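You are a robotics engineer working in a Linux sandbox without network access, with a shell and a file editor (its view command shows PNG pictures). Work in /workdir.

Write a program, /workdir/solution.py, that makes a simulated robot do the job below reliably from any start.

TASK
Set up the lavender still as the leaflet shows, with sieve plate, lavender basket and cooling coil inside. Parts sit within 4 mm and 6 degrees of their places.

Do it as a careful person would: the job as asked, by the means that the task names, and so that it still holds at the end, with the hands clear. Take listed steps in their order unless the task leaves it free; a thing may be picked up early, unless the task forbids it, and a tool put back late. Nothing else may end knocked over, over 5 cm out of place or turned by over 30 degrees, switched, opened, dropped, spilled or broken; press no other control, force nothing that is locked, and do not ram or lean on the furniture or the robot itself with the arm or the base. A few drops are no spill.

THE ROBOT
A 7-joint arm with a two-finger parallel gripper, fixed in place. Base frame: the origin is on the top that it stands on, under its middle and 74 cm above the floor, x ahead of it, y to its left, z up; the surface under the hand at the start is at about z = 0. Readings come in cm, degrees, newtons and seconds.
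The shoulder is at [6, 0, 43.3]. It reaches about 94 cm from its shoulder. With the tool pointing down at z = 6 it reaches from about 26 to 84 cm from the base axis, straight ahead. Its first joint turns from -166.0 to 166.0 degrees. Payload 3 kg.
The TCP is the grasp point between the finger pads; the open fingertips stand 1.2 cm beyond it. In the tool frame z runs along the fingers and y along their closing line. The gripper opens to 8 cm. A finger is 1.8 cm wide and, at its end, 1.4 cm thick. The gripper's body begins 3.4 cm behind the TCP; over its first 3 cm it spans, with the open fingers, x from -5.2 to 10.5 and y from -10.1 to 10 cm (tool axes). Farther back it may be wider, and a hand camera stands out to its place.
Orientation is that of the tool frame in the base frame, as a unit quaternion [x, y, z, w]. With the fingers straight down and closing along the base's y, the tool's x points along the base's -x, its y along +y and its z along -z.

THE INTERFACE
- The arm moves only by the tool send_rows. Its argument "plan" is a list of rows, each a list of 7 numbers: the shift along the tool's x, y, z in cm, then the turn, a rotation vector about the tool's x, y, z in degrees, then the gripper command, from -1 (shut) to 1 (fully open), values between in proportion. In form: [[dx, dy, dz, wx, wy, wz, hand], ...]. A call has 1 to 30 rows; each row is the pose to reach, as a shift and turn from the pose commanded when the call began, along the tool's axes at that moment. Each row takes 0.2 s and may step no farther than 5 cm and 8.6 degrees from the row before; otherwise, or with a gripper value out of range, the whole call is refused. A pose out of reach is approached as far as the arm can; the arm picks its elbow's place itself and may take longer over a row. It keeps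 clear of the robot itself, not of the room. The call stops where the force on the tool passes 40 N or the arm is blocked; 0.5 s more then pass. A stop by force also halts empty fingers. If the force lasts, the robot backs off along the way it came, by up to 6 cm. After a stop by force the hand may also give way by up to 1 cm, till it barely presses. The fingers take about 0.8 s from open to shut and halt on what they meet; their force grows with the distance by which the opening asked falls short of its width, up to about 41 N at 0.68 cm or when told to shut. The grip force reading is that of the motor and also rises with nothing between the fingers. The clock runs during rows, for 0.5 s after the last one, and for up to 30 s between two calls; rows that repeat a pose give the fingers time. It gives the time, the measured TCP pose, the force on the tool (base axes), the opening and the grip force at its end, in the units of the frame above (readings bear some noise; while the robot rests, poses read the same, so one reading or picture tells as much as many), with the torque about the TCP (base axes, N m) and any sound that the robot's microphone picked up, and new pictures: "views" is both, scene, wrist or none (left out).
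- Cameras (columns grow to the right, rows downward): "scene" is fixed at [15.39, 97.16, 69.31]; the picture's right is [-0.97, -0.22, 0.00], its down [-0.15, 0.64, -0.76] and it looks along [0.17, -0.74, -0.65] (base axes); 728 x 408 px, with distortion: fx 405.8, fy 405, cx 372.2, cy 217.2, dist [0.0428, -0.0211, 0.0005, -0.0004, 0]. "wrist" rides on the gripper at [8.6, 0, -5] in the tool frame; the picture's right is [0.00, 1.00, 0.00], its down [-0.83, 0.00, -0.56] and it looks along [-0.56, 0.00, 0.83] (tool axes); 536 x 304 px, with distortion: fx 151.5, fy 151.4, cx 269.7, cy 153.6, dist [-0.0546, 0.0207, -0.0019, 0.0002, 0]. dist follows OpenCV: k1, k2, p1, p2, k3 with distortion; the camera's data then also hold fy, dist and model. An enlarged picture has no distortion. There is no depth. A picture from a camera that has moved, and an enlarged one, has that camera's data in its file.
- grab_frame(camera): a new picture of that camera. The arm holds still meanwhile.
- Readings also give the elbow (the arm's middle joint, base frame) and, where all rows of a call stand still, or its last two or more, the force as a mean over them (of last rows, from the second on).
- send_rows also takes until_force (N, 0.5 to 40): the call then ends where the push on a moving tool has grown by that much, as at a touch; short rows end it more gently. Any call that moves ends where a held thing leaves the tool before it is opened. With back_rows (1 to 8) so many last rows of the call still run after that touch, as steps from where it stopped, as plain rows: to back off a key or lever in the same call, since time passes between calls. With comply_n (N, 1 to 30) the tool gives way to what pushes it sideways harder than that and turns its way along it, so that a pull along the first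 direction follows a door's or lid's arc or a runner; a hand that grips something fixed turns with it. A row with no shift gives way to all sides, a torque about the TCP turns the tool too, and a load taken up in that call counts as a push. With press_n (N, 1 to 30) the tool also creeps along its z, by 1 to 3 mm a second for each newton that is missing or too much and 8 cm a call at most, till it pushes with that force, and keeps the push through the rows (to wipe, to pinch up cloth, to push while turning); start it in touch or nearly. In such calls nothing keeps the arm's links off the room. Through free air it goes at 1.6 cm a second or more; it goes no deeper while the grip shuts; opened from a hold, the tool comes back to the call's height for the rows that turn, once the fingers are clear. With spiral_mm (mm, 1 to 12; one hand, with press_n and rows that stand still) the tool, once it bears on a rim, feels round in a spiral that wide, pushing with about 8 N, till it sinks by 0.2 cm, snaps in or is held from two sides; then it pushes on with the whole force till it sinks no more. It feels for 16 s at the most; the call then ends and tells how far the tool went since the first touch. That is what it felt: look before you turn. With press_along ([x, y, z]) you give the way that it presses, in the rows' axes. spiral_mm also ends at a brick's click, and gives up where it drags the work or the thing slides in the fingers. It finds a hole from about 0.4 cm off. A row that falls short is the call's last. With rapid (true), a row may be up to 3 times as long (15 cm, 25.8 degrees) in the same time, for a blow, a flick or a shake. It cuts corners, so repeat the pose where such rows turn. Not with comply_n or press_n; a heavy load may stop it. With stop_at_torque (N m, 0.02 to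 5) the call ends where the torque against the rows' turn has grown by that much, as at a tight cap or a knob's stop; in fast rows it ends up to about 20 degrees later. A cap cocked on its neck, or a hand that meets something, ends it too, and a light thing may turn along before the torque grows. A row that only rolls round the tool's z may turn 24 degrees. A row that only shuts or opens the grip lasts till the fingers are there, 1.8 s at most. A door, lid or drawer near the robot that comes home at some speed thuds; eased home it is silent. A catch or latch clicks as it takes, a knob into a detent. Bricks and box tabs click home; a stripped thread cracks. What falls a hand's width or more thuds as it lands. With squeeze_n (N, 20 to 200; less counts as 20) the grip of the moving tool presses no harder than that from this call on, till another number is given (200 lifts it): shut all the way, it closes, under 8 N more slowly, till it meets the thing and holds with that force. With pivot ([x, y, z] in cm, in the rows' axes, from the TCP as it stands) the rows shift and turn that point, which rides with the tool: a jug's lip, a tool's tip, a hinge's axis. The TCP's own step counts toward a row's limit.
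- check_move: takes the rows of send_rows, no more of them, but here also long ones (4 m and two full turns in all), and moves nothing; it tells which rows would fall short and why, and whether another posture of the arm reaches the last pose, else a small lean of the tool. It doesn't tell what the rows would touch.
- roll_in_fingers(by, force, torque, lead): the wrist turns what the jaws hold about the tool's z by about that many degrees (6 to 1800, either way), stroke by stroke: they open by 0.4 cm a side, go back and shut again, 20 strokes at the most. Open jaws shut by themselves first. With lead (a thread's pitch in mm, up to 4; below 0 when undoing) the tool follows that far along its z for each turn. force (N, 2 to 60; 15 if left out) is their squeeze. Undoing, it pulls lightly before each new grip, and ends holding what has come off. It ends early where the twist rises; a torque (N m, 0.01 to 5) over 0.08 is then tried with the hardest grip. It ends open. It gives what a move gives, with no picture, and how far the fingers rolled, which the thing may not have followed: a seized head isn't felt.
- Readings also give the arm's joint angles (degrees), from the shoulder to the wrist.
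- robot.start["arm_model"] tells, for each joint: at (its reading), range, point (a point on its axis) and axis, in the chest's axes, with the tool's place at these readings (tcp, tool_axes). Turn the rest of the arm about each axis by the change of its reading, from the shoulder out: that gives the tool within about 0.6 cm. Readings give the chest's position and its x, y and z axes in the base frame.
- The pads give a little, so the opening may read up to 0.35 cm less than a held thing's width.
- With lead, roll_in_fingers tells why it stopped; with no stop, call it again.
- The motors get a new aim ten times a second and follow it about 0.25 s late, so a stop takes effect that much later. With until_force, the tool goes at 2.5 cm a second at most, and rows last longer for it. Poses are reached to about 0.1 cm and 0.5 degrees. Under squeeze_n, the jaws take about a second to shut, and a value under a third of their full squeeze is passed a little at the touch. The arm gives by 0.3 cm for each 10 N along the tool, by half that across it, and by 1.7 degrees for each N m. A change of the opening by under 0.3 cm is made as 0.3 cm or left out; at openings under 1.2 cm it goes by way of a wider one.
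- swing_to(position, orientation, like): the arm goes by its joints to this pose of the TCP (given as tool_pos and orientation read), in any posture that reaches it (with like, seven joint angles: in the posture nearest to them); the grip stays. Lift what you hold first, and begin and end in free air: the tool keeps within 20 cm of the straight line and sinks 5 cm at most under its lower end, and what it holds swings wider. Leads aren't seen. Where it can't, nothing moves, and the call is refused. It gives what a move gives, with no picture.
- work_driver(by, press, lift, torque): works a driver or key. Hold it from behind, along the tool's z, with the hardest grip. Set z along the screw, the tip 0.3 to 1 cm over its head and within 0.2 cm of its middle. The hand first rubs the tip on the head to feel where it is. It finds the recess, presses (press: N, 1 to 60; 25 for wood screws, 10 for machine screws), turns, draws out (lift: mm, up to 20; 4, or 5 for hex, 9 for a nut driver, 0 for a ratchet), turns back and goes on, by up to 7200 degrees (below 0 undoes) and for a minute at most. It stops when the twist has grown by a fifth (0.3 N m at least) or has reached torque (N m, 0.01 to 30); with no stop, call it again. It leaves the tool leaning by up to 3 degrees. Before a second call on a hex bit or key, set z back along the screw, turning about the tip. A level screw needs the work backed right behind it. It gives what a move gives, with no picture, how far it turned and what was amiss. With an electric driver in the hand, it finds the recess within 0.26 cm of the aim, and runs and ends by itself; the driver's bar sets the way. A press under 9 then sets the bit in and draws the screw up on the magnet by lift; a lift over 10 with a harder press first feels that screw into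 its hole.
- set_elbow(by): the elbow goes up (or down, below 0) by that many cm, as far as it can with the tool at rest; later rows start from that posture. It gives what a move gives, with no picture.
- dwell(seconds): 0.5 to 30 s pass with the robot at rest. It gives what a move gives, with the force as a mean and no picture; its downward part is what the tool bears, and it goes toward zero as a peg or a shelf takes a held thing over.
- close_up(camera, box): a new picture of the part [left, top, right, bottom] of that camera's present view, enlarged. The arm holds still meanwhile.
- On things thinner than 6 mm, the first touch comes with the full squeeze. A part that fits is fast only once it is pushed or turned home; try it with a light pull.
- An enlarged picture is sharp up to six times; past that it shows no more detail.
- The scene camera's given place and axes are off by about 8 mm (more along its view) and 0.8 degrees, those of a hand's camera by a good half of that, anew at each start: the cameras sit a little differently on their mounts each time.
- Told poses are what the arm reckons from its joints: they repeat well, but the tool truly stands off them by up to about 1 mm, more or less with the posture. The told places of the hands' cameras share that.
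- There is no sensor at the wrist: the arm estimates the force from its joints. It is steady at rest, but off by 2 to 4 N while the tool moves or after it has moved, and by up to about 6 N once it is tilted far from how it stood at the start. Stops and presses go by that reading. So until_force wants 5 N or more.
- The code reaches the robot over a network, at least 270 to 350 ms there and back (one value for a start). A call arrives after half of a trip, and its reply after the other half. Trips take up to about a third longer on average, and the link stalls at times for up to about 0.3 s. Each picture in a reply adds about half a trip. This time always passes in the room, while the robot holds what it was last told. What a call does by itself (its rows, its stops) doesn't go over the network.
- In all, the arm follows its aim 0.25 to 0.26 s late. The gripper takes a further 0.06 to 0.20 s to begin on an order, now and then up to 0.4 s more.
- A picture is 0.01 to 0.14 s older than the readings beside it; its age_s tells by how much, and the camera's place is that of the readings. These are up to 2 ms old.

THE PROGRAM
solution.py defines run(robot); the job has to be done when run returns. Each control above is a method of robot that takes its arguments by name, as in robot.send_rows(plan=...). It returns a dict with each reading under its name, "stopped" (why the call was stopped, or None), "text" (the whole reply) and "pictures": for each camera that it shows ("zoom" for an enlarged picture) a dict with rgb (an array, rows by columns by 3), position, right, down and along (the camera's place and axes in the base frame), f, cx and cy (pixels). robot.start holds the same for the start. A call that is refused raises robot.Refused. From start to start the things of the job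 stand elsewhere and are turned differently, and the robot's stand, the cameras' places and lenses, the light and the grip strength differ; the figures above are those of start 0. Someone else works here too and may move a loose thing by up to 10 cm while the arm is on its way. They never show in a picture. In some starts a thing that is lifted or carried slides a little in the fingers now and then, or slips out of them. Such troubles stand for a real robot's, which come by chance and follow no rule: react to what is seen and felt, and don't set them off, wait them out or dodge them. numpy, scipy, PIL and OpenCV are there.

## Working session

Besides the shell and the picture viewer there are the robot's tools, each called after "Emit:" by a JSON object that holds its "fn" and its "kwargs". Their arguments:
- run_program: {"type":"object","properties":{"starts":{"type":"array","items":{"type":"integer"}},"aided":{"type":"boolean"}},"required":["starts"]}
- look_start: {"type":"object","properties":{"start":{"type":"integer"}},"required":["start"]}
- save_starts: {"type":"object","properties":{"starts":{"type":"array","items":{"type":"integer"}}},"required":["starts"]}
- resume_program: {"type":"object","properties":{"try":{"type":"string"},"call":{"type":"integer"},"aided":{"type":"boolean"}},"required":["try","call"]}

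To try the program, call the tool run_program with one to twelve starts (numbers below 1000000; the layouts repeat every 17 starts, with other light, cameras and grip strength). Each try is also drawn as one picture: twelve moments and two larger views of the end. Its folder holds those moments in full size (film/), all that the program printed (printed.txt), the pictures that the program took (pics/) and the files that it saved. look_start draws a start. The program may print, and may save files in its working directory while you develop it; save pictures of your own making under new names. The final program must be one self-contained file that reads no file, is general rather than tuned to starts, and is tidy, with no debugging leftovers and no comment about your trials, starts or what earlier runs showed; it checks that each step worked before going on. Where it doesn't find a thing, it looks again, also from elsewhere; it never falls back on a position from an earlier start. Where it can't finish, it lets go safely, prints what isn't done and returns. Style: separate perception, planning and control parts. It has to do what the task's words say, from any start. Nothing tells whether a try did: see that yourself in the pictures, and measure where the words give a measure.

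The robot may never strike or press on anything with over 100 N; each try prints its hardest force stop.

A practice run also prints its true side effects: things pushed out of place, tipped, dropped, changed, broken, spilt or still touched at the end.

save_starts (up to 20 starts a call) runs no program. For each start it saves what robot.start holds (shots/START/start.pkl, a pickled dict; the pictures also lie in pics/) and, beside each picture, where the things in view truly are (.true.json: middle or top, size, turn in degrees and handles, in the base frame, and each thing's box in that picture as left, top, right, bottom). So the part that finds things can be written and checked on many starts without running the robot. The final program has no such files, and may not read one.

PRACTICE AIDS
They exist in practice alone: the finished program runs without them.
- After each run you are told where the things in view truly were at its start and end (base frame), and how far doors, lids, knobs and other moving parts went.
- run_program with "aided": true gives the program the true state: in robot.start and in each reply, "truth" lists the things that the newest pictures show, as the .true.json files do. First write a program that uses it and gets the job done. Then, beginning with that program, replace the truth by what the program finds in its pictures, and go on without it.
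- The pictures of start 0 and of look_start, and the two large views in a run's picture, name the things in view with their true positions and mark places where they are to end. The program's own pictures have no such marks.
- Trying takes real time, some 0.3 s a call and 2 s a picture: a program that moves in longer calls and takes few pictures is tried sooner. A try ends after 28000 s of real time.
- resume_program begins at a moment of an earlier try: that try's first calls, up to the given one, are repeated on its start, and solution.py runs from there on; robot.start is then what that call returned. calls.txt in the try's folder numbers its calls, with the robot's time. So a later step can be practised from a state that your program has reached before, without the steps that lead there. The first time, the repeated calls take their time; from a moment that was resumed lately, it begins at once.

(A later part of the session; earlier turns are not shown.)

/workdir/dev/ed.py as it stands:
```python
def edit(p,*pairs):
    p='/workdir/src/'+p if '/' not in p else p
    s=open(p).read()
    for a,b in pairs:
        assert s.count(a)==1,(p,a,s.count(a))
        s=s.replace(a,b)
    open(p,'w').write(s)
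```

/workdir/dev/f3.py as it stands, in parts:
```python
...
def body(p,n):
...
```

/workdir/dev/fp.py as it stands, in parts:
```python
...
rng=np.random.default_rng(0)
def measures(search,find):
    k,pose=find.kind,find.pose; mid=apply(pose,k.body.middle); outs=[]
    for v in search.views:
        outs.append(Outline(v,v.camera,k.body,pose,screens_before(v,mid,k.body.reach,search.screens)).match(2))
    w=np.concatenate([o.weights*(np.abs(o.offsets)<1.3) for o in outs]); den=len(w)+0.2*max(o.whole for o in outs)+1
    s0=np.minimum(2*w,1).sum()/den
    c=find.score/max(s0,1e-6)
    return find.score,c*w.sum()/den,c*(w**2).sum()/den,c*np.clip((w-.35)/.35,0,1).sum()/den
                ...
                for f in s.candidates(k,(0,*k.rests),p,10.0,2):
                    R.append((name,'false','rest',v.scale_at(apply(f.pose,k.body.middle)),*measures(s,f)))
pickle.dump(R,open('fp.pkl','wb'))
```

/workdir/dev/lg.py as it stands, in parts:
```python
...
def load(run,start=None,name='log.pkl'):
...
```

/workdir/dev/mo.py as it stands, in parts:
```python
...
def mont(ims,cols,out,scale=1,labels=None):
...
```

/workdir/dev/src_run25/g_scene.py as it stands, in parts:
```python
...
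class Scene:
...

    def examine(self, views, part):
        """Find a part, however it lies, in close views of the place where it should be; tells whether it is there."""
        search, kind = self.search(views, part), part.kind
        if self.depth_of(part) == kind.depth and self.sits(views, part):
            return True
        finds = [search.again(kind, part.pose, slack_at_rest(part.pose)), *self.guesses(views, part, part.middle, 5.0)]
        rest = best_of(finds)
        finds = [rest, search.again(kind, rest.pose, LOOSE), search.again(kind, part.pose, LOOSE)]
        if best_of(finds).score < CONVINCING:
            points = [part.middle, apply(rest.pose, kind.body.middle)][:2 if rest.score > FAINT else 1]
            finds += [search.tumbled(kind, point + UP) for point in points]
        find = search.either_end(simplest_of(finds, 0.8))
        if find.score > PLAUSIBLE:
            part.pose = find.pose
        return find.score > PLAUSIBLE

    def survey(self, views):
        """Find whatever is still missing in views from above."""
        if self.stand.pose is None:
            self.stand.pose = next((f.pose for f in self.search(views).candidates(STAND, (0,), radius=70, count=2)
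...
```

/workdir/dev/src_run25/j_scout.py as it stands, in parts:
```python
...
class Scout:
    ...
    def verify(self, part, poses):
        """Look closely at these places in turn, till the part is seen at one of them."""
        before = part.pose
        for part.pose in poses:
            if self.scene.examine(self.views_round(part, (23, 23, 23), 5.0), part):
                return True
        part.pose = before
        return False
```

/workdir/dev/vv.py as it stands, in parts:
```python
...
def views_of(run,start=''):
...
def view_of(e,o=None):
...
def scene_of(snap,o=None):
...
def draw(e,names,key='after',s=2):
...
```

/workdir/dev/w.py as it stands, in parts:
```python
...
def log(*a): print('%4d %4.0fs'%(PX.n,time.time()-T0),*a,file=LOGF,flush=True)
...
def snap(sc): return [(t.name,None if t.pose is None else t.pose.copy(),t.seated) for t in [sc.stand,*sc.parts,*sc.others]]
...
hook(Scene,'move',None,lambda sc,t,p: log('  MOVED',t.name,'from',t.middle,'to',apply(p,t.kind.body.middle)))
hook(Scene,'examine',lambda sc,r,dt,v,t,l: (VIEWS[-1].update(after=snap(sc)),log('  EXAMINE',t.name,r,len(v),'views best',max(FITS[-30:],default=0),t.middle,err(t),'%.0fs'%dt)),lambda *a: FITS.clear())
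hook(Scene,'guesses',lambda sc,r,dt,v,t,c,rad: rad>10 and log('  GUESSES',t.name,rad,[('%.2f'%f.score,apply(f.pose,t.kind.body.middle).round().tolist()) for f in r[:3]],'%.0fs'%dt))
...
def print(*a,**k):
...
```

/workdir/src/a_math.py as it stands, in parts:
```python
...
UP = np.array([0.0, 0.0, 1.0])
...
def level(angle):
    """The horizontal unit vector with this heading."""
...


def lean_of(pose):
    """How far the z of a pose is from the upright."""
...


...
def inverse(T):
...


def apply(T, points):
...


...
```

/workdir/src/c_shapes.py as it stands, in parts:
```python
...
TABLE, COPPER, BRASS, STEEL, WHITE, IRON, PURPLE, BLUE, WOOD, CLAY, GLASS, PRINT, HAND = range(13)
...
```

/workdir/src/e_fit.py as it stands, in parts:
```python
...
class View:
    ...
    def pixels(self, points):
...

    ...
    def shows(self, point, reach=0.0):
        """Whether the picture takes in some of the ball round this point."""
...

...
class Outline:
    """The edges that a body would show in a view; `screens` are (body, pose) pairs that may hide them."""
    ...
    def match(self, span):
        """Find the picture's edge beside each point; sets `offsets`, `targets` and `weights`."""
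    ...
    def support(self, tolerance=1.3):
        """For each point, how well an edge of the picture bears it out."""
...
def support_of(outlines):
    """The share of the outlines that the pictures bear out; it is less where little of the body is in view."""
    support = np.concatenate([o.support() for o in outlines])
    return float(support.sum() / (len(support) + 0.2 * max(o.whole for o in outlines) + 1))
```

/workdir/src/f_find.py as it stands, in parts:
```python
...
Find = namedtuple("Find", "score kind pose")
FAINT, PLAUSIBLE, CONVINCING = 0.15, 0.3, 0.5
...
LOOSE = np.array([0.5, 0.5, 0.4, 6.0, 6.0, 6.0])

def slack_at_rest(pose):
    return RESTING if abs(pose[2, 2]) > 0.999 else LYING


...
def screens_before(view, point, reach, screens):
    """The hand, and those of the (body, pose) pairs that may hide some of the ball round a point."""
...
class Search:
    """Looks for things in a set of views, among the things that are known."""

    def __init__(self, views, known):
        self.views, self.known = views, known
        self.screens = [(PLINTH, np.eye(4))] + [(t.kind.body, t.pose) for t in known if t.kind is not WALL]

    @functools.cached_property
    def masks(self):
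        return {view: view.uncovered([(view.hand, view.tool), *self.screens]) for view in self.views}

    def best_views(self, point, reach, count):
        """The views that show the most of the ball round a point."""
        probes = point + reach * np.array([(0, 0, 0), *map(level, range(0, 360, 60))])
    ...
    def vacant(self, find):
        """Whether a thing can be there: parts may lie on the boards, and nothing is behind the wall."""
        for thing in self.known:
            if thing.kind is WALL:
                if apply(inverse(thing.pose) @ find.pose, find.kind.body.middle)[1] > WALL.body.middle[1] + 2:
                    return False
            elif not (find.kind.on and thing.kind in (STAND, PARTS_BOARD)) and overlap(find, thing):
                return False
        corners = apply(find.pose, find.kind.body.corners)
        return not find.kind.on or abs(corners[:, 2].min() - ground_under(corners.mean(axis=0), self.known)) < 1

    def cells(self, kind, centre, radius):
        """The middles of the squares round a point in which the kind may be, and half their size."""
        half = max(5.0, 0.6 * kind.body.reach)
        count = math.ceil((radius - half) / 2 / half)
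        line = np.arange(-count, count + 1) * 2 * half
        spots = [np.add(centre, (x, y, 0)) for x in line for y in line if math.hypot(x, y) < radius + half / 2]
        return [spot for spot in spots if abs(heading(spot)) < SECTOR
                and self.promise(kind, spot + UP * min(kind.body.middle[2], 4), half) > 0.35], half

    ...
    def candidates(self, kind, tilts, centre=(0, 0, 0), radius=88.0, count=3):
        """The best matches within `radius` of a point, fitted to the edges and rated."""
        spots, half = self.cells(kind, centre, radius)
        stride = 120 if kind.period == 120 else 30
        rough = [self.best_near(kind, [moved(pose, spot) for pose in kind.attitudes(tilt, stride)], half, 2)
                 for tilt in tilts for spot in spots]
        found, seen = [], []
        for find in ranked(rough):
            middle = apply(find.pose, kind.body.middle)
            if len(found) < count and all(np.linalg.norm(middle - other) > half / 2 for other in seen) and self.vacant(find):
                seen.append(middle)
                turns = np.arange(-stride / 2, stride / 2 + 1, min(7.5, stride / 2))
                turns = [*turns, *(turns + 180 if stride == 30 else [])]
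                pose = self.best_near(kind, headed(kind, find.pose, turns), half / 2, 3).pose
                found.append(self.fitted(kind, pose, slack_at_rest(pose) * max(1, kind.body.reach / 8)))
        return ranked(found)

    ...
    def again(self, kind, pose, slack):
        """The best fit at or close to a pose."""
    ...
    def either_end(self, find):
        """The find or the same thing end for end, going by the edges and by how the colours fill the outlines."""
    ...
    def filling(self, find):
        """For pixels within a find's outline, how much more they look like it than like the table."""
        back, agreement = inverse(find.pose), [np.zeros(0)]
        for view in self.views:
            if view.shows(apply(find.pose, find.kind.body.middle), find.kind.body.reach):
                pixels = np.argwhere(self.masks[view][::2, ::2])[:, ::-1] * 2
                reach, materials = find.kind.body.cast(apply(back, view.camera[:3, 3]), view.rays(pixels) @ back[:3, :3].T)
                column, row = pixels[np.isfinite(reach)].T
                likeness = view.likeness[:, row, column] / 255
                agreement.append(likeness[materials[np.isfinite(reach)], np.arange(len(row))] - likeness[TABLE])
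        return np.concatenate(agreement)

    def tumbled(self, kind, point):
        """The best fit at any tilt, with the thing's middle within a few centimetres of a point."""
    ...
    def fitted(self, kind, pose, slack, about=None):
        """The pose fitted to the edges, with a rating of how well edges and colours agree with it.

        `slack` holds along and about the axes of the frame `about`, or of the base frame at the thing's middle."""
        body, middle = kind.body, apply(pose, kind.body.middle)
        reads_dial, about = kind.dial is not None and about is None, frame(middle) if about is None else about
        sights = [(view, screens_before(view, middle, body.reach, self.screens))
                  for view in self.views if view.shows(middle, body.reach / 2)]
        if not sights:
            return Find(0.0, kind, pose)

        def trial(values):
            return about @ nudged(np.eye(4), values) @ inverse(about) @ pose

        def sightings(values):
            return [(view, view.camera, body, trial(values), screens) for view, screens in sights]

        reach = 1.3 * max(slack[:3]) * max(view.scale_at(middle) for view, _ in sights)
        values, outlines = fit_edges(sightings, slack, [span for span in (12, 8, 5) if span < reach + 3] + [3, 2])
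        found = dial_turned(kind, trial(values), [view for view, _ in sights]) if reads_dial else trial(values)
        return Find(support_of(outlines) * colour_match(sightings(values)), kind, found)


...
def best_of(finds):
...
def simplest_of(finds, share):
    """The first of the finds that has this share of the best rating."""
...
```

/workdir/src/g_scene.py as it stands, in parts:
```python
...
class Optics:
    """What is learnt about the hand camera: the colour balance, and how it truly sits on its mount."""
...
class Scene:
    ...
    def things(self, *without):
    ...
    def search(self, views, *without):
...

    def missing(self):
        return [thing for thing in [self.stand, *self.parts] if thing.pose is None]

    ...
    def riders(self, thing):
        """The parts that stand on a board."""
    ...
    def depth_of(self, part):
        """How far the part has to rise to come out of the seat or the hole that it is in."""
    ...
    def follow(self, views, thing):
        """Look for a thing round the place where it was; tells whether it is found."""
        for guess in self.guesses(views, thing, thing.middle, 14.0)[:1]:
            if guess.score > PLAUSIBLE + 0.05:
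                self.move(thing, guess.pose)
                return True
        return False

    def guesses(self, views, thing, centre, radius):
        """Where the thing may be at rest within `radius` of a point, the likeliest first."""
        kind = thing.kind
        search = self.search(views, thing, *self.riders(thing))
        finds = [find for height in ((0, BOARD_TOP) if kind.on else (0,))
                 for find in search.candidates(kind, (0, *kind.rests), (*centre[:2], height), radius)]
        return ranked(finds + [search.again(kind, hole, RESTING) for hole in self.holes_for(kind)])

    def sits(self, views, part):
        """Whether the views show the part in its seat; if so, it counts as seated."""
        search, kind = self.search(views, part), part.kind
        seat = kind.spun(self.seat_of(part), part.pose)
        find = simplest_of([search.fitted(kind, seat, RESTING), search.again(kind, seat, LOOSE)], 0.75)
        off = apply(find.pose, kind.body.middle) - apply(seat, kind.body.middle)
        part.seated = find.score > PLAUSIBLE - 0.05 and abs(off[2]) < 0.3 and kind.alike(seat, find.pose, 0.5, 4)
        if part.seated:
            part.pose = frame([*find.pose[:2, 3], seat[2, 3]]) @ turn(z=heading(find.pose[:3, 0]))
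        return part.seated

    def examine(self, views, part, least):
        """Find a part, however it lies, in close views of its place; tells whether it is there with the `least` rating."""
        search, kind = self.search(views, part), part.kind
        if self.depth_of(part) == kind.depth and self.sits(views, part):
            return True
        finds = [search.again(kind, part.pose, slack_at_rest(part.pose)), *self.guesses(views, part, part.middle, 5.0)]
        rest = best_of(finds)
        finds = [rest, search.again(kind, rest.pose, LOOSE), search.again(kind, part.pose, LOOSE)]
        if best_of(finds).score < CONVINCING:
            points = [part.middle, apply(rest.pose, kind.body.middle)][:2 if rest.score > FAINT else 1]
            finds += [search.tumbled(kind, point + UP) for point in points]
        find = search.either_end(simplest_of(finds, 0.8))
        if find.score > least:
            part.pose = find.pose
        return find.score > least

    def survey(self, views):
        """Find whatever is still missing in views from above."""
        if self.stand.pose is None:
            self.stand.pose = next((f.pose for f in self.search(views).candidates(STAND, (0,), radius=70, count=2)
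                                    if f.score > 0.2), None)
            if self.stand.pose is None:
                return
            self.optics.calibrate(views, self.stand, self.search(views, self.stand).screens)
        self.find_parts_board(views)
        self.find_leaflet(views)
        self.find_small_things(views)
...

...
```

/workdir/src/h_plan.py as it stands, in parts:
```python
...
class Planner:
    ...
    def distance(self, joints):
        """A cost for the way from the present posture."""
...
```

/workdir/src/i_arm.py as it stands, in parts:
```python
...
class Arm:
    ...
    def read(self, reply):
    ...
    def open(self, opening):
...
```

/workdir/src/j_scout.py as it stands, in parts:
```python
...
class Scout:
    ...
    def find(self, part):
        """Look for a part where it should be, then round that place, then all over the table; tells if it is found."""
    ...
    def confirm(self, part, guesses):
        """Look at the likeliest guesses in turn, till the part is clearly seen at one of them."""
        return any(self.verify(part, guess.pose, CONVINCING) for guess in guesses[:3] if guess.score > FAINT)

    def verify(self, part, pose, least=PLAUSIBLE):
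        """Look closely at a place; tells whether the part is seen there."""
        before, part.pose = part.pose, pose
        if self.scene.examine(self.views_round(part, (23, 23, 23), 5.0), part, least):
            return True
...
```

View /workdir/v/a.png

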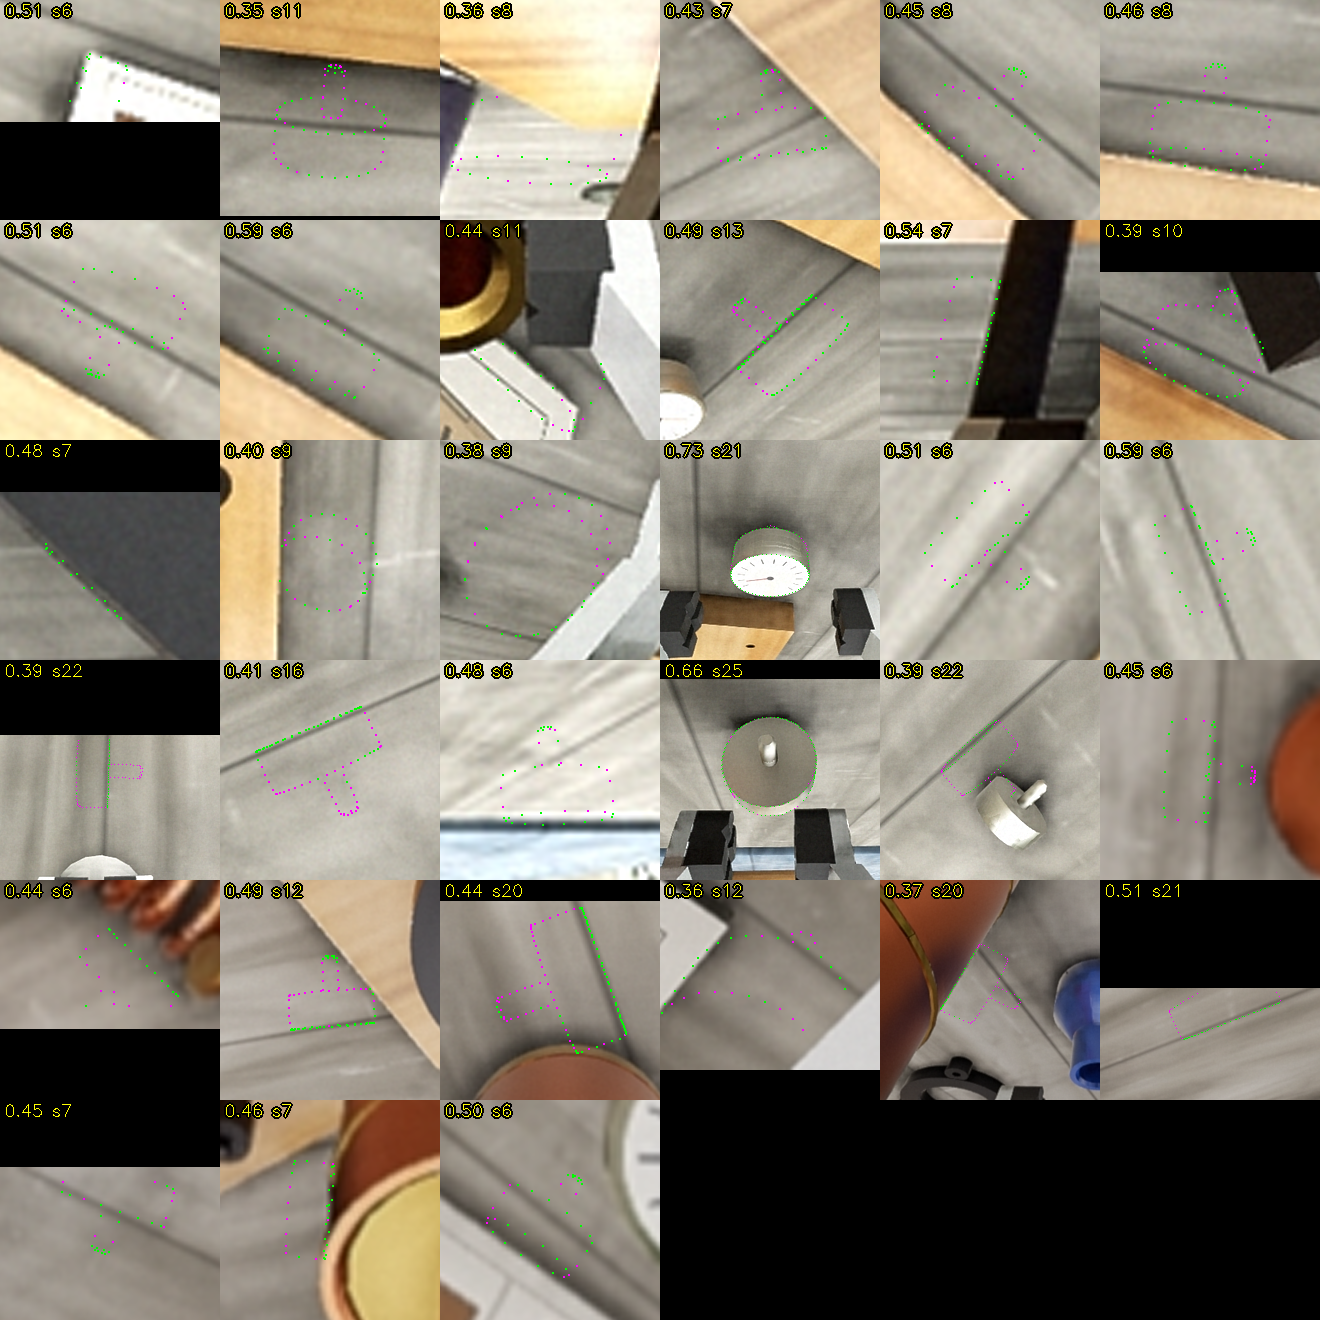

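```bash
cd /workdir/dev && export OMP_NUM_THREADS=1 && python3 - <<'E'
s=open('fp.py').read()
a=s.index('def measures'); b=s.index('R=[]')
s=s[:a]+'''import scipy.linalg
def measures(search,find):
    k,pose=find.kind,find.pose; mid=apply(pose,k.body.middle); outs=[]
    for v in search.views:
        outs.append(Outline(v,v.camera,k.body,pose,screens_before(v,mid,k.body.reach,search.screens)).match(2))
    o=outs[0]
    if len(o.points)<3: return 0,0,0,0
    w=o.weights*(np.abs(o.offsets)<1.3); den=len(w)+0.2*o.whole+1
    s=np.minimum(2*w,1); s0=s.sum()/den; c=find.score/max(s0,1e-6)
    dens=(np.linalg.norm(o.pixels[:,None]-o.pixels[None],axis=2)<3).sum(1); u=1/dens
    def least(s,u):
        N=o.normals; A=(N*(s*u)[:,None]).T@N; B=(N*u[:,None]).T@N*den/len(w)+np.eye(2)*.5
        return scipy.linalg.eigh(A,B,eigvals_only=True)[0]
    return find.score,c*least(s,np.ones(len(w))),c*least(w**2,np.ones(len(w))),c*least(w**2,u)
'''+s[b:]
s=s.replace("""                    R.append((name,'false'""","""                    if not any(u['name'] in ('sieve plate','funnel','thermometer') and np.linalg.norm(apply(f.pose,k.body.middle)-u['centre'])<2.5 for u in e['truth']): R.append((name,'false'""")
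open('fp.py','w').write(s)
E
cat > fpr.py <<'E'
import pickle,numpy as np
np.set_printoptions(precision=2,suppress=True,linewidth=170)
R=pickle.load(open('fp.pkl','rb'))
for name in ('sieve plate','funnel','thermometer'):
  for lo,hi in((0,7),(7,12),(12,99)):
    for kind in (('true','rest'),('true','held'),('true','seated'),('false','rest')):
        a=np.array([r[4:] for r in R if r[0]==name and r[1:3]==kind and lo<=r[3]<hi])
        if len(a): print(name[:6],(lo,hi),kind,len(a),*[np.percentile(a[:,j],(5,25,50) if kind[0]=='true' else (50,90,100)) for j in range(a.shape[1])])
E
time python3 fp.py && python3 fpr.py
```

```text
sieve  (0, 7) ('true', 'rest') 15 [0.47 0.62 0.69] [0.42 0.58 0.63] [0.38 0.52 0.58] [0.32 0.49 0.58]
sieve  (0, 7) ('false', 'rest') 107 [0.45 0.55 0.65] [0.24 0.41 0.57] [0.13 0.3  0.53] [0.09 0.25 0.51]
sieve  (7, 12) ('true', 'rest') 2 [0.68 0.69 0.69] [0.6  0.61 0.62] [0.59 0.59 0.6 ] [0.64 0.64 0.65]
sieve  (7, 12) ('false', 'rest') 64 [0.33 0.41 0.58] [0.18 0.28 0.41] [0.08 0.19 0.29] [0.07 0.18 0.29]
sieve  (12, 99) ('true', 'rest') 3 [0.47 0.58 0.71] [0.43 0.54 0.68] [0.41 0.53 0.68] [0.45 0.56 0.71]
sieve  (12, 99) ('true', 'held') 10 [0.46 0.47 0.5 ] [0.37 0.42 0.47] [0.36 0.41 0.46] [0.38 0.4  0.44]
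sieve  (12, 99) ('true', 'seated') 3 [0.49 0.49 0.5 ] [0.46 0.46 0.47] [0.42 0.43 0.45] [0.41 0.43 0.46]
sieve  (12, 99) ('false', 'rest') 93 [0.27 0.48 0.6 ] [0.08 0.2  0.39] [0.04 0.13 0.3 ] [0.03 0.12 0.27]
funnel (0, 7) ('true', 'rest') 33 [0.39 0.52 0.65] [0.36 0.49 0.62] [0.34 0.46 0.6 ] [0.34 0.42 0.56]
funnel (0, 7) ('true', 'seated') 10 [0.28 0.32 0.33] [0.24 0.28 0.29] [0.18 0.23 0.27] [0.19 0.22 0.27]
funnel (0, 7) ('false', 'rest') 103 [0.43 0.55 0.66] [0.16 0.36 0.58] [0.07 0.27 0.51] [0.04 0.24 0.4 ]
funnel (7, 12) ('true', 'rest') 33 [0.57 0.61 0.68] [0.52 0.57 0.66] [0.46 0.56 0.63] [0.43 0.54 0.61]
funnel (7, 12) ('true', 'seated') 7 [0.29 0.33 0.48] [0.25 0.3  0.46] [0.24 0.25 0.46] [0.23 0.24 0.46]
funnel (7, 12) ('false', 'rest') 69 [0.3  0.44 0.53] [0.15 0.25 0.38] [0.08 0.17 0.21] [0.06 0.14 0.2 ]
funnel (12, 99) ('true', 'rest') 10 [0.49 0.61 0.65] [0.45 0.58 0.61] [0.42 0.5  0.53] [0.38 0.47 0.5 ]
funnel (12, 99) ('true', 'held') 13 [0.29 0.52 0.58] [0.25 0.44 0.52] [0.22 0.39 0.48] [0.23 0.35 0.47]
funnel (12, 99) ('true', 'seated') 15 [0.48 0.52 0.56] [0.45 0.5  0.52] [0.4  0.46 0.51] [0.4  0.45 0.51]
funnel (12, 99) ('false', 'rest') 92 [0.24 0.47 0.54] [0.09 0.19 0.25] [0.04 0.1  0.2 ] [0.02 0.1  0.16]
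thermo (0, 7) ('true', 'rest') 40 [0.46 0.55 0.64] [0.37 0.5  0.57] [0.34 0.42 0.52] [0.35 0.44 0.51]
thermo (0, 7) ('false', 'rest') 100 [0.45 0.58 0.76] [0.22 0.37 0.72] [0.11 0.27 0.52] [0.07 0.25 0.49]
thermo (7, 12) ('true', 'rest') 16 [0.53 0.58 0.67] [0.41 0.5  0.61] [0.33 0.46 0.61] [0.36 0.47 0.57]
thermo (7, 12) ('false', 'rest') 71 [0.34 0.44 0.48] [0.18 0.3  0.4 ] [0.08 0.2  0.33] [0.06 0.16 0.31]
thermo (12, 99) ('true', 'rest') 22 [0.38 0.47 0.58] [0.28 0.39 0.51] [0.2  0.3  0.49] [0.19 0.33 0.48]
thermo (12, 99) ('true', 'held') 15 [0.49 0.54 0.57] [0.43 0.49 0.51] [0.38 0.45 0.46] [0.4  0.44 0.47]
thermo (12, 99) ('true', 'seated') 8 [0.55 0.64 0.69] [0.47 0.59 0.65] [0.47 0.56 0.64] [0.52 0.59 0.65]
thermo (12, 99) ('false', 'rest') 93 [0.3  0.42 0.47] [0.12 0.25 0.42] [0.05 0.15 0.28] [0.03 0.12 0.28]
real	3m36.918s
user	3m32.256s
sys	0m0.771s
```

```bash
cd /workdir/dev && export OMP_NUM_THREADS=1 && cp -r ../src src_ctx10 && python3 - <<'E'
from ed import edit
edit('e_fit.py',
('''    return float(support.sum() / (len(support) + 0.2 * max(o.whole for o in outlines) + 1))
''','''    return float(support.sum() / (len(support) + 0.2 * max(o.whole for o in outlines) + 1))


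def all_round_support(outlines):
    """The same for clear edges alone, in the direction that has the least. A mere line on the table gives little."""
    total = 0.0
    for outline in outlines:
        across = (outline.normals @ np.array([level(a)[:2] for a in range(0, 180, 15)]).T) ** 2
        clear = outline.weights ** 2 * (outline.support() > 0)
        total += len(clear) * np.min(clear @ across / (across.sum(axis=0) + 0.5))
    return float(total / (sum(len(o.points) for o in outlines) + 0.2 * max(o.whole for o in outlines) + 1))
'''))
edit('f_find.py',
('''    """Looks for things in a set of views, among the things that are known."""

    def __init__(self, views, known):
        self.views, self.known = views, known
''','''    """Looks for things in a set of views, among the things that are known; `support` rates their outlines."""

    def __init__(self, views, known, support=support_of):
        self.views, self.known, self.support = views, known, support
'''),
("return Find(support_of(outlines) * colour_match","return Find(self.support(outlines) * colour_match"),
('''    def cells(self''','''    def intrudes(self, find):
        """Whether the find lies well within a known thing."""
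        points = apply(find.pose, find.kind.points)
        return any(np.mean(t.kind.bulk.distance(apply(inverse(t.pose), points)) < -0.2) > 0.25 for t in self.known)

    def cells(self'''))
edit('g_scene.py',
('''    def missing(self):''','''    def hunt(self, views, *without):
        """A search for things whose place is not known, which is harder to convince."""
        return Search(views, self.things(*without), all_round_support)

    def missing(self):'''),
("search = self.search(views, thing, *self.riders(thing))","search = self.hunt(views, thing, *self.riders(thing))"),
("(*centre[:2], height), radius)]","(*centre[:2], height), radius, 5)]"),
('''        search, kind = self.search(views, part), part.kind
        if self.depth_of''','''        search, kind = self.hunt(views, part), part.kind
        if self.depth_of'''),
('''        if find.score > least:
            part.pose = find.pose
        return find.score > least
''','''        self.last=find
        if find.score < least or search.intrudes(find):
            return False
        part.pose = find.pose
        return True
'''))
E
cat > ex.py <<'E'
"""replay EXAMINE events: ex.py RUN:START ..."""
from vv import *
import re
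for arg in sys.argv[1:]:
    run,start=arg.split(':'); d=glob.glob(f'/workdir/runs/{int(run):03d}_start{start}')[0]; V=views_of(int(run),start)
    for line in open(d+'/log.txt'):
        m=re.match(r'\s*(\d+)\s+\d+s\s+EXAMINE (.*?) (True|False) (\d) views best (\d+)',line)
        if not m: continue
        n,name,ok,k,best=int(m[1]),m[2],m[3],int(m[4]),int(m[5])
        if name=='cooling coil' and '17.' in line: continue
        es=[e for e in V if e['n']<=n][-k:] if k else []
        if not es: continue
        o=Optics(); o.mount,o.gain=es[-1]['mount'],es[-1]['gain']; views=[view_of(e,o) for e in es]
        sc=scene_of(es[-1]['before'],o); part=sc.named[name]; sc.last=None; t=time.time()
        r=sc.examine(views,part,0.0)
        tr=[u for e in es for u in e['truth'] if u['name']==name]
        f=sc.last
        if f is None: print(arg,n,name,'sits'); continue
        mid=apply(f.pose,f.kind.body.middle)
        print(arg,n,name,'was',ok,best,'now %.2f'%f.score,'' if r else 'INTRUDES','dist %.2f tilt %.0f/%s'%(np.linalg.norm(mid-tr[0]['centre']),lean_of(f.pose),tr[0]['tilt']) if tr else 'NOT THERE','%.0fs'%(time.time()-t),flush=True)
E
(python3 ex.py 31:121 31:123 31:125 30:107 > /tmp/a.txt 2>&1 &) ; python3 ex.py 31:128 31:119 31:131 > /tmp/b.txt 2>&1; sleep 20; cat /tmp/a.txt /tmp/b.txt
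```

```text
31:121 196 short column was True 67 now 0.59  dist 0.09 tilt 91/91 1s
31:121 259 lavender basket was True 64 now 0.52  dist 0.07 tilt 89/90 1s
31:121 325 onion dome was True 66 now 0.56  dist 0.12 tilt 124/124 1s
31:121 359 onion dome was True 75 now 0.64  dist 0.05 tilt 62/62 1s
31:121 426 blue flask was True 67 now 0.48  dist 0.19 tilt 107/109 1s
31:121 463 blue flask was True 62 now 0.44  dist 0.04 tilt 0/0 1s
31:121 528 funnel was True 76 now 0.23  dist 0.87 tilt 100/62 5s
31:121 581 funnel was True 75 now 0.62  dist 0.19 tilt 62/62 1s
31:121 712 cooling coil was True 62 now 0.52  dist 0.11 tilt 85/85 1s
31:121 787 swan neck was True 59 now 0.51  dist 0.17 tilt 90/91 2s
31:121 856 thermometer was False 30 now 0.02  NOT THERE 4s
31:121 873 thermometer was False 32 now 0.07  NOT THERE 4s
31:121 882 thermometer was False 36 now 0.14  NOT THERE 4s
31:121 890 thermometer was False 49 now 0.27  NOT THERE 4s
31:121 927 thermometer was False 38 now 0.15  NOT THERE 4s
31:121 936 thermometer was False 30 now 0.17  NOT THERE 4s
31:121 944 thermometer was False 44 now 0.12  NOT THERE 4s
31:121 989 thermometer was True 59 now 0.47 INTRUDES NOT THERE 1s
31:121 1001 thermometer was True 63 now 0.55 INTRUDES NOT THERE 1s
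31:121 1013 thermometer was True 64 now 0.46 INTRUDES NOT THERE 1s
31:123 288 blue flask was False 0 now 0.00  dist 14.81 tilt 0/90 4s
31:123 304 blue flask was False 42 now 0.31  dist 0.12 tilt 91/90 7s
31:123 346 blue flask was False 41 now 0.31  dist 0.12 tilt 90/90 7s
31:123 386 blue flask was False 41 now 0.31  dist 0.11 tilt 91/90 7s
31:125 220 lavender basket was True 53 now 0.29  dist 0.12 tilt 90/90 6s
31:125 283 onion dome was True 57 now 0.46  dist 0.18 tilt 123/124 9s
31:125 319 onion dome was True 55 now 0.45  dist 0.13 tilt 123/124 9s
31:125 384 blue flask was True 64 now 0.48  dist 0.23 tilt 109/109 7s
31:125 419 blue flask was True 48 now 0.34  dist 0.21 tilt 91/90 7s
31:125 521 funnel was True 56 now 0.41  dist 0.11 tilt 62/62 7s
31:125 768 cooling coil was True 62 now 0.53  dist 0.04 tilt 86/86 1s
31:125 853 swan neck was True 53 now 0.46  dist 0.14 tilt 91/91 75s
30:107 281 blue flask was True 62 now 0.44  dist 0.06 tilt 108/108 7s
31:128 317 funnel was True 73 now 0.63  dist 0.09 tilt 63/62 1s
31:128 480 swan neck was True 47 now 0.40  dist 0.12 tilt 91/91 77s
31:128 531 swan neck was True 60 now 0.55  dist 0.21 tilt 92/91 2s
31:128 598 thermometer was True 33 now 0.05  dist 20.61 tilt 86/180 4s
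31:128 638 thermometer was False 28 now 0.10  NOT THERE 4s
31:128 646 thermometer was False 29 now 0.11  NOT THERE 4s
31:128 662 thermometer was False 29 now 0.16  NOT THERE 4s
31:128 675 thermometer was False 27 now 0.03  NOT THERE 4s
31:128 684 thermometer was False 32 now 0.07  NOT THERE 4s
31:128 725 thermometer was True 85 now 0.72  dist 0.08 tilt 180/180 1s
31:128 786 thermometer was True 85 now 0.75  dist 0.13 tilt 180/180 1s
31:128 838 thermometer was True 74 now 0.58  dist 0.15 tilt 90/90 6s
31:128 846 thermometer was True 71 now 0.55  dist 0.13 tilt 90/90 1s
31:128 854 thermometer was True 70 now 0.56  dist 0.15 tilt 90/90 1s
31:128 862 thermometer was True 68 now 0.53  dist 0.14 tilt 90/90 1s
31:128 870 thermometer was True 71 now 0.54  dist 0.15 tilt 90/90 1s
31:128 878 thermometer was True 70 now 0.56  dist 0.14 tilt 90/90 1s
31:119 247 lavender basket was False 3 now 0.01  dist 8.43 tilt 57/90 3s
31:119 263 lavender basket was True 67 now 0.55  dist 0.16 tilt 89/90 1s
31:119 358 blue flask was True 59 now 0.48  dist 0.14 tilt 90/90 7s
31:119 564 cooling coil was True 63 now 0.54  dist 0.11 tilt 85/85 1s
31:119 637 swan neck was True 57 now 0.49  dist 0.14 tilt 91/91 76s
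31:119 704 thermometer was True 69 now 0.53  dist 0.03 tilt 45/45 1s
31:131 215 lavender basket was True 66 now 0.55  dist 0.13 tilt 88/90 1s
31:131 347 funnel was True 72 now 0.60  dist 0.11 tilt 62/62 1s
31:131 450 cooling coil was True 59 now 0.47  dist 0.09 tilt 86/86 8s
31:131 469 cooling coil was True 59 now 0.50  dist 0.10 tilt 85/85 1s
31:131 477 cooling coil was True 57 now 0.48  dist 0.13 tilt 85/85 8s
31:131 499 cooling coil was True 56 now 0.47  dist 0.08 tilt 86/85 8s
31:131 525 cooling coil was True 59 now 0.52  dist 0.08 tilt 85/85 1s
31:131 599 swan neck was True 62 now 0.52  dist 0.15 tilt 93/91 2s
31:131 643 swan neck was True 54 now 0.49  dist 0.18 tilt 91/91 79s
31:131 708 thermometer was True 79 now 0.70  dist 0.15 tilt 44/45 1s
```

```bash
cd /workdir/dev && export OMP_NUM_THREADS=1 && python3 - <<'E'
from vv import *
V=views_of(31,'121'); es=[e for e in V if e['n']<=528][-3:]
o=Optics(); o.mount,o.gain=es[-1]['mount'],es[-1]['gain']; views=[view_of(e,o) for e in es]
sc=scene_of(es[-1]['before'],o); part=sc.named['funnel']; print(part.middle,lean_of(part.pose),[u['centre'] for u in es[-1]['truth'] if u['name']=='funnel'])
for f in sc.guesses(views,part,part.middle,5.0): print('%.2f'%f.score,apply(f.pose,f.kind.body.middle),lean_of(f.pose))
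for f in sc.guesses(views,part,part.middle,8.0): print('8: %.2f'%f.score,apply(f.pose,f.kind.body.middle),lean_of(f.pose))
mont([draw(e,['funnel']) for e in es],2,'/workdir/v/a.png',0.62)
E
```

```text
[46.73 22.76  1.83] 80.02483419065919 [[45.1, 28.6, 1.4]]
0.15 [44.92 28.52  2.  ] 93.00469809815733
0.00 [ 34.92 -12.04   2.4 ] 0.0009666865678677612
8: 0.15 [44.92 28.52  2.  ] 93.00469809815733
8: 0.12 [62.24 22.4   1.46] 62.094215644295566
8: 0.03 [47.19 13.24  1.45] 61.78057737784369
8: 0.03 [37.59 24.37  2.02] 94.39243756907521
8: 0.02 [37.68 27.74  1.45] 61.71105495291354
8: 0.00 [ 34.92 -12.04   2.4 ] 0.0009666865678677612
```

View /workdir/v/a.png

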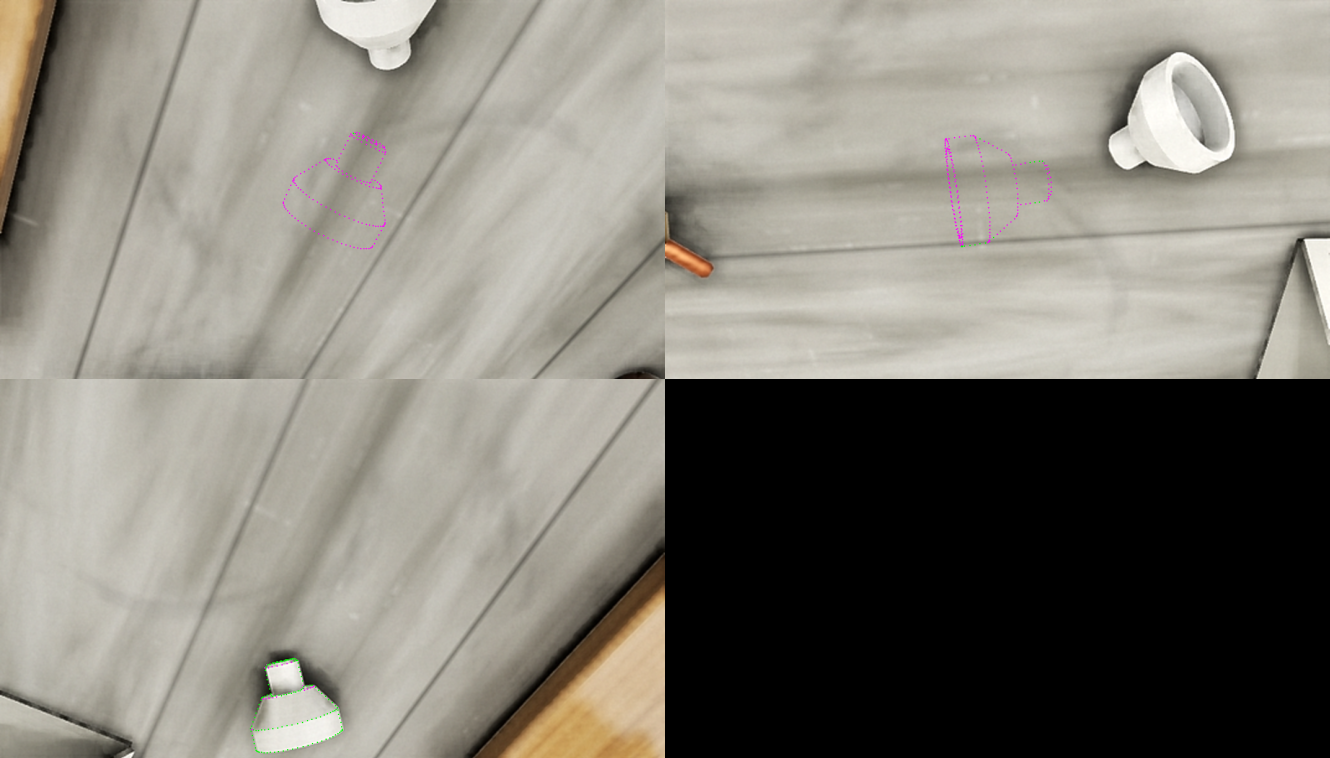

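```bash
cd /workdir/dev && export OMP_NUM_THREADS=1 && python3 - <<'E'
from ed import edit
s=open('/workdir/src/g_scene.py').read()
a=s.index('    def examine('); b=s.index('    def survey(')
s=s[:a]+'''    def examine(self, views, part):
        """Find a part, however it lies, in close views of its place; tells whether it is there."""
        search, kind = self.hunt(views, part), part.kind
        if self.depth_of(part) == kind.depth and self.sits(views, part):
            return True
        rest = search.again(kind, part.pose, slack_at_rest(part.pose))
        for centre in (lambda: part.middle, lambda: middle_of(rest)):
            rest = best_of([rest, *self.guesses(views, part, centre(), 5.0)])
        finds = [rest, search.again(kind, rest.pose, LOOSE), search.again(kind, part.pose, LOOSE)]
        if best_of(finds).score < telling(kind) + FAINT:
            finds += [search.tumbled(kind, point + UP) for point in [part.middle] + [middle_of(rest)] * (rest.score > 0.1)]
        find = search.either_end(simplest_of(finds, 0.8))
        self.last=find
        if find.score < telling(kind) or search.intrudes(find):
            return False
        part.pose = find.pose
        return True

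'''+s[b:]
s=s.replace('''        rest = search.again(kind, part.pose, slack_at_rest(part.pose))
        for centre in (lambda: part.middle, lambda: middle_of(rest)):
            rest = best_of([rest, *self.guesses(views, part, centre(), 5.0)])
''','''        rest = best_of([search.again(kind, part.pose, slack_at_rest(part.pose)), *self.guesses(views, part, part.middle, 5)])
        rest = best_of([rest, *self.guesses(views, part, middle_of(rest), 5)])
''')
open('/workdir/src/g_scene.py','w').write(s)
edit('g_scene.py',("if guess.score > PLAUSIBLE + 0.05:","if guess.score > telling(thing.kind):"))
edit('f_find.py',('''def slack_at_rest(pose):''','''def telling(kind):
    """The rating at which a hunt has found a thing. Marks on the table are easily taken for a pale one."""
    return 0.33 if set(kind.colours) <= {STEEL, WHITE} else 0.22


def middle_of(find):
    return apply(find.pose, find.kind.body.middle)


def slack_at_rest(pose):'''),
('''                if apply(inverse(thing.pose) @ find.pose, find.kind.body.middle)[1] >''','''                if apply(inverse(thing.pose), middle_of(find))[1] >'''),
("            middle = apply(find.pose, kind.body.middle)\n            if len(found)","            middle = middle_of(find)\n            if len(found)"),
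("view.shows(apply(find.pose, find.kind.body.middle), find.kind.body.reach)","view.shows(middle_of(find), find.kind.body.reach)"))
edit('g_scene.py',("off = apply(find.pose, kind.body.middle) - apply","off = middle_of(find) - apply"))
edit('j_scout.py',
("self.verify(part, guess.pose, CONVINCING) for guess in guesses[:3] if guess.score > FAINT)","self.verify(part, guess.pose) for guess in guesses[:4] if guess.score > 0.1)"),
("till the part is clearly seen at one of them","till the part is seen at one of them"),
("def verify(self, part, pose, least=PLAUSIBLE):","def verify(self, part, pose):"),
("5.0), part, least):","5.0), part):"))
edit('/workdir/dev/w.py',("lambda sc,r,dt,v,t,l: (VIEWS[-1].update(after=snap(sc)),log('  EXAMINE'","lambda sc,r,dt,v,t: (VIEWS[-1].update(after=snap(sc)),log('  EXAMINE'"))
edit('/workdir/dev/ex.py',("sc.examine(views,part,0.0)","sc.examine(views,part)"),("'' if r else 'INTRUDES'","r"))
E
grep -l EXAMINE ../runs/02[2-9]*/log.txt | sed 's/.*runs.0*\([0-9]*\)_start\([0-9]*\).*/\1:\2/' | tr '\n' ' '
(python3 ex.py 31:121 31:123 22:1 22:2 22:5 22:6 23:2 23:6 23:12 23:3 24:2 24:6 > /tmp/a.txt 2>&1 &) ; timeout 560 python3 ex.py 24:11 24:12 25:11 25:13 25:15 25:16 26:17 26:19 26:24 26:25 27:26 27:27 27:34 27:42 28:18 28:20 28:21 28:22 28:31 28:43 28:44 28:51 > /tmp/b.txt 2>&1; cat /tmp/a.txt /tmp/b.txt
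```

```text
22:1 22:2 23:3 23:6 24:12 24:2 24:6 25:13 25:15 25:16 26:19 26:24 26:25 27:26 27:34 28:18 28:20 28:21 28:22 28:31 28:43 28:44 28:51 31:121 196 short column was True 67 now 0.59 True dist 0.09 tilt 91/91 2s
31:121 259 lavender basket was True 64 now 0.52 True dist 0.07 tilt 89/90 1s
24:12 397 cooling coil was True 57 now 0.47 True dist 0.25 tilt 86/86 2s
24:12 414 cooling coil was True 58 now 0.51 True dist 0.27 tilt 85/85 2s
25:16 156 sieve plate was True 77 now 0.69 True dist 0.11 tilt 0/0 1s
Traceback (most recent call last):
  File "/workdir/dev/ex.py", line 15, in <module>
    r=sc.examine(views,part)
  File "<string>", line 159, in examine
TypeError: can't multiply sequence by non-int of type 'numpy.bool'
```

```bash
cd /workdir/dev && export OMP_NUM_THREADS=1 && pkill -f ex.py; python3 - <<'E'
from ed import edit
edit('g_scene.py',("""            finds += [search.tumbled(kind, point + UP) for point in [part.middle] + [middle_of(rest)] * (rest.score > 0.1)]
""","""            points = [part.middle, middle_of(rest)][:2 if rest.score > 0.1 else 1]
            finds += [search.tumbled(kind, point + UP) for point in points]
"""))
E
(python3 ex.py 31:121 31:123 22:1 22:2 23:6 23:3 24:2 24:6 > /tmp/a.txt 2>&1 &) ; timeout 560 python3 ex.py 25:13 25:15 26:19 26:24 26:25 27:26 27:34 28:18 28:20 28:21 28:22 28:31 28:43 28:44 28:51 > /tmp/b.txt 2>&1; wait; cat /tmp/a.txt /tmp/b.txt
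```

```text
31:121 196 short column was True 67 now 0.59 True dist 0.09 tilt 91/91 1s
31:121 259 lavender basket was True 64 now 0.52 True dist 0.07 tilt 89/90 1s
31:121 325 onion dome was True 66 now 0.56 True dist 0.12 tilt 124/124 2s
31:121 359 onion dome was True 75 now 0.64 True dist 0.05 tilt 62/62 2s
31:121 426 blue flask was True 67 now 0.52 True dist 0.17 tilt 109/109 2s
31:121 463 blue flask was True 62 now 0.44 True dist 0.04 tilt 0/0 2s
31:121 528 funnel was True 76 now 0.62 True dist 0.16 tilt 62/62 2s
31:121 581 funnel was True 75 now 0.62 True dist 0.19 tilt 62/62 2s
31:121 712 cooling coil was True 62 now 0.53 True dist 0.11 tilt 85/85 1s
31:121 787 swan neck was True 59 now 0.51 True dist 0.16 tilt 90/91 4s
31:121 856 thermometer was False 30 now 0.06 False NOT THERE 4s
31:121 873 thermometer was False 32 now 0.07 False NOT THERE 5s
31:121 882 thermometer was False 36 now 0.14 False NOT THERE 7s
31:121 890 thermometer was False 49 now 0.27 False NOT THERE 7s
31:121 927 thermometer was False 38 now 0.17 False NOT THERE 7s
31:121 936 thermometer was False 30 now 0.22 False NOT THERE 6s
31:121 944 thermometer was False 44 now 0.12 False NOT THERE 6s
31:121 989 thermometer was True 59 now 0.47 False NOT THERE 1s
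31:121 1001 thermometer was True 63 now 0.58 False NOT THERE 1s
31:121 1013 thermometer was True 64 now 0.46 False NOT THERE 1s
31:123 288 blue flask was False 0 now 0.00 False dist 14.81 tilt 0/90 3s
31:123 304 blue flask was False 42 now 0.31 True dist 0.12 tilt 91/90 7s
31:123 346 blue flask was False 41 now 0.31 True dist 0.12 tilt 90/90 7s
31:123 386 blue flask was False 41 now 0.31 True dist 0.11 tilt 91/90 8s
22:1 335 funnel was True 83 now 0.75 True dist 0.23 tilt 0/0 1s
22:1 443 cooling coil was True 65 now 0.57 True dist 0.20 tilt 85/85 1s
22:2 62 spirit burner was True 75 now 0.64 True dist 0.20 tilt 0/0 1s
22:2 361 funnel was True 70 now 0.57 True dist 0.13 tilt 64/64 2s
22:2 369 funnel was True 65 now 0.53 True dist 0.13 tilt 64/64 2s
22:2 377 funnel was True 67 now 0.55 True dist 0.13 tilt 64/64 2s
22:2 385 funnel was True 64 now 0.52 True dist 0.10 tilt 64/64 2s
22:2 393 funnel was True 66 now 0.54 True dist 0.13 tilt 64/64 2s
22:2 401 funnel was True 66 now 0.54 True dist 0.10 tilt 64/64 2s
22:2 409 funnel was True 65 now 0.55 True dist 0.14 tilt 64/64 2s
22:2 417 funnel was True 65 now 0.53 True dist 0.13 tilt 64/64 2s
22:2 425 funnel was True 65 now 0.55 True dist 0.13 tilt 64/64 2s
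26:25 99 spirit burner was False 2 now 0.01 False dist 74.15 tilt 76/0 3s
26:25 145 spirit burner was True 46 now 0.35 False dist 106.13 tilt 179/0 8s
26:25 160 spirit burner was True 43 now 0.30 False dist 106.10 tilt 179/0 8s
26:25 175 spirit burner was True 45 now 0.31 False dist 106.12 tilt 179/0 8s
26:25 190 spirit burner was True 48 now 0.32 False dist 106.12 tilt 179/0 2s
26:25 206 spirit burner was True 47 now 0.35 False dist 106.14 tilt 179/0 8s
26:25 223 spirit burner was True 48 now 0.34 True dist 107.58 tilt 0/0 8s
26:25 242 spirit burner was True 46 now 0.20 False dist 107.80 tilt 0/0 8s
26:25 254 spirit burner was True 32 now 0.16 False dist 107.78 tilt 0/0 7s
26:25 268 spirit burner was True 47 now 0.33 True dist 107.64 tilt 0/0 7s
26:25 287 spirit burner was True 47 now 0.32 True dist 107.55 tilt 4/0 7s
26:25 295 spirit burner was True 44 now 0.31 True dist 107.70 tilt 0/0 8s
26:25 325 spirit burner was False 28 now 0.19 False dist 94.41 tilt 170/0 5s
26:25 333 spirit burner was True 52 now 0.44 True dist 91.62 tilt 158/0 5s
26:25 341 spirit burner was True 50 now 0.42 True dist 91.69 tilt 135/0 2s
26:25 351 spirit burner was True 55 now 0.49 False dist 91.06 tilt 161/0 2s
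27:34 171 sieve plate was True 80 now 0.76 True dist 0.19 tilt 0/0 1s
28:20 78 spirit burner sits
28:20 388 cooling coil was True 58 now 0.50 True dist 0.05 tilt 89/89 1s
28:20 407 cooling coil was True 62 now 0.52 True dist 0.09 tilt 90/89 1s
28:21 234 lavender basket was False 6 now 0.03 False dist 27.32 tilt 5/90 4s
28:22 177 short column was False 1 now 0.09 False dist 1.46 tilt 179/91 4s
28:22 193 short column was True 74 now 0.65 True dist 0.14 tilt 91/91 1s
28:44 401 tall cooler was True 66 now 0.55 True dist 0.09 tilt 0/0 1s
28:44 423 tall cooler was True 74 now 0.67 True dist 0.11 tilt 90/90 1s
28:44 563 thermometer was True 70 now 0.58 True dist 0.11 tilt 0/0 1s
```

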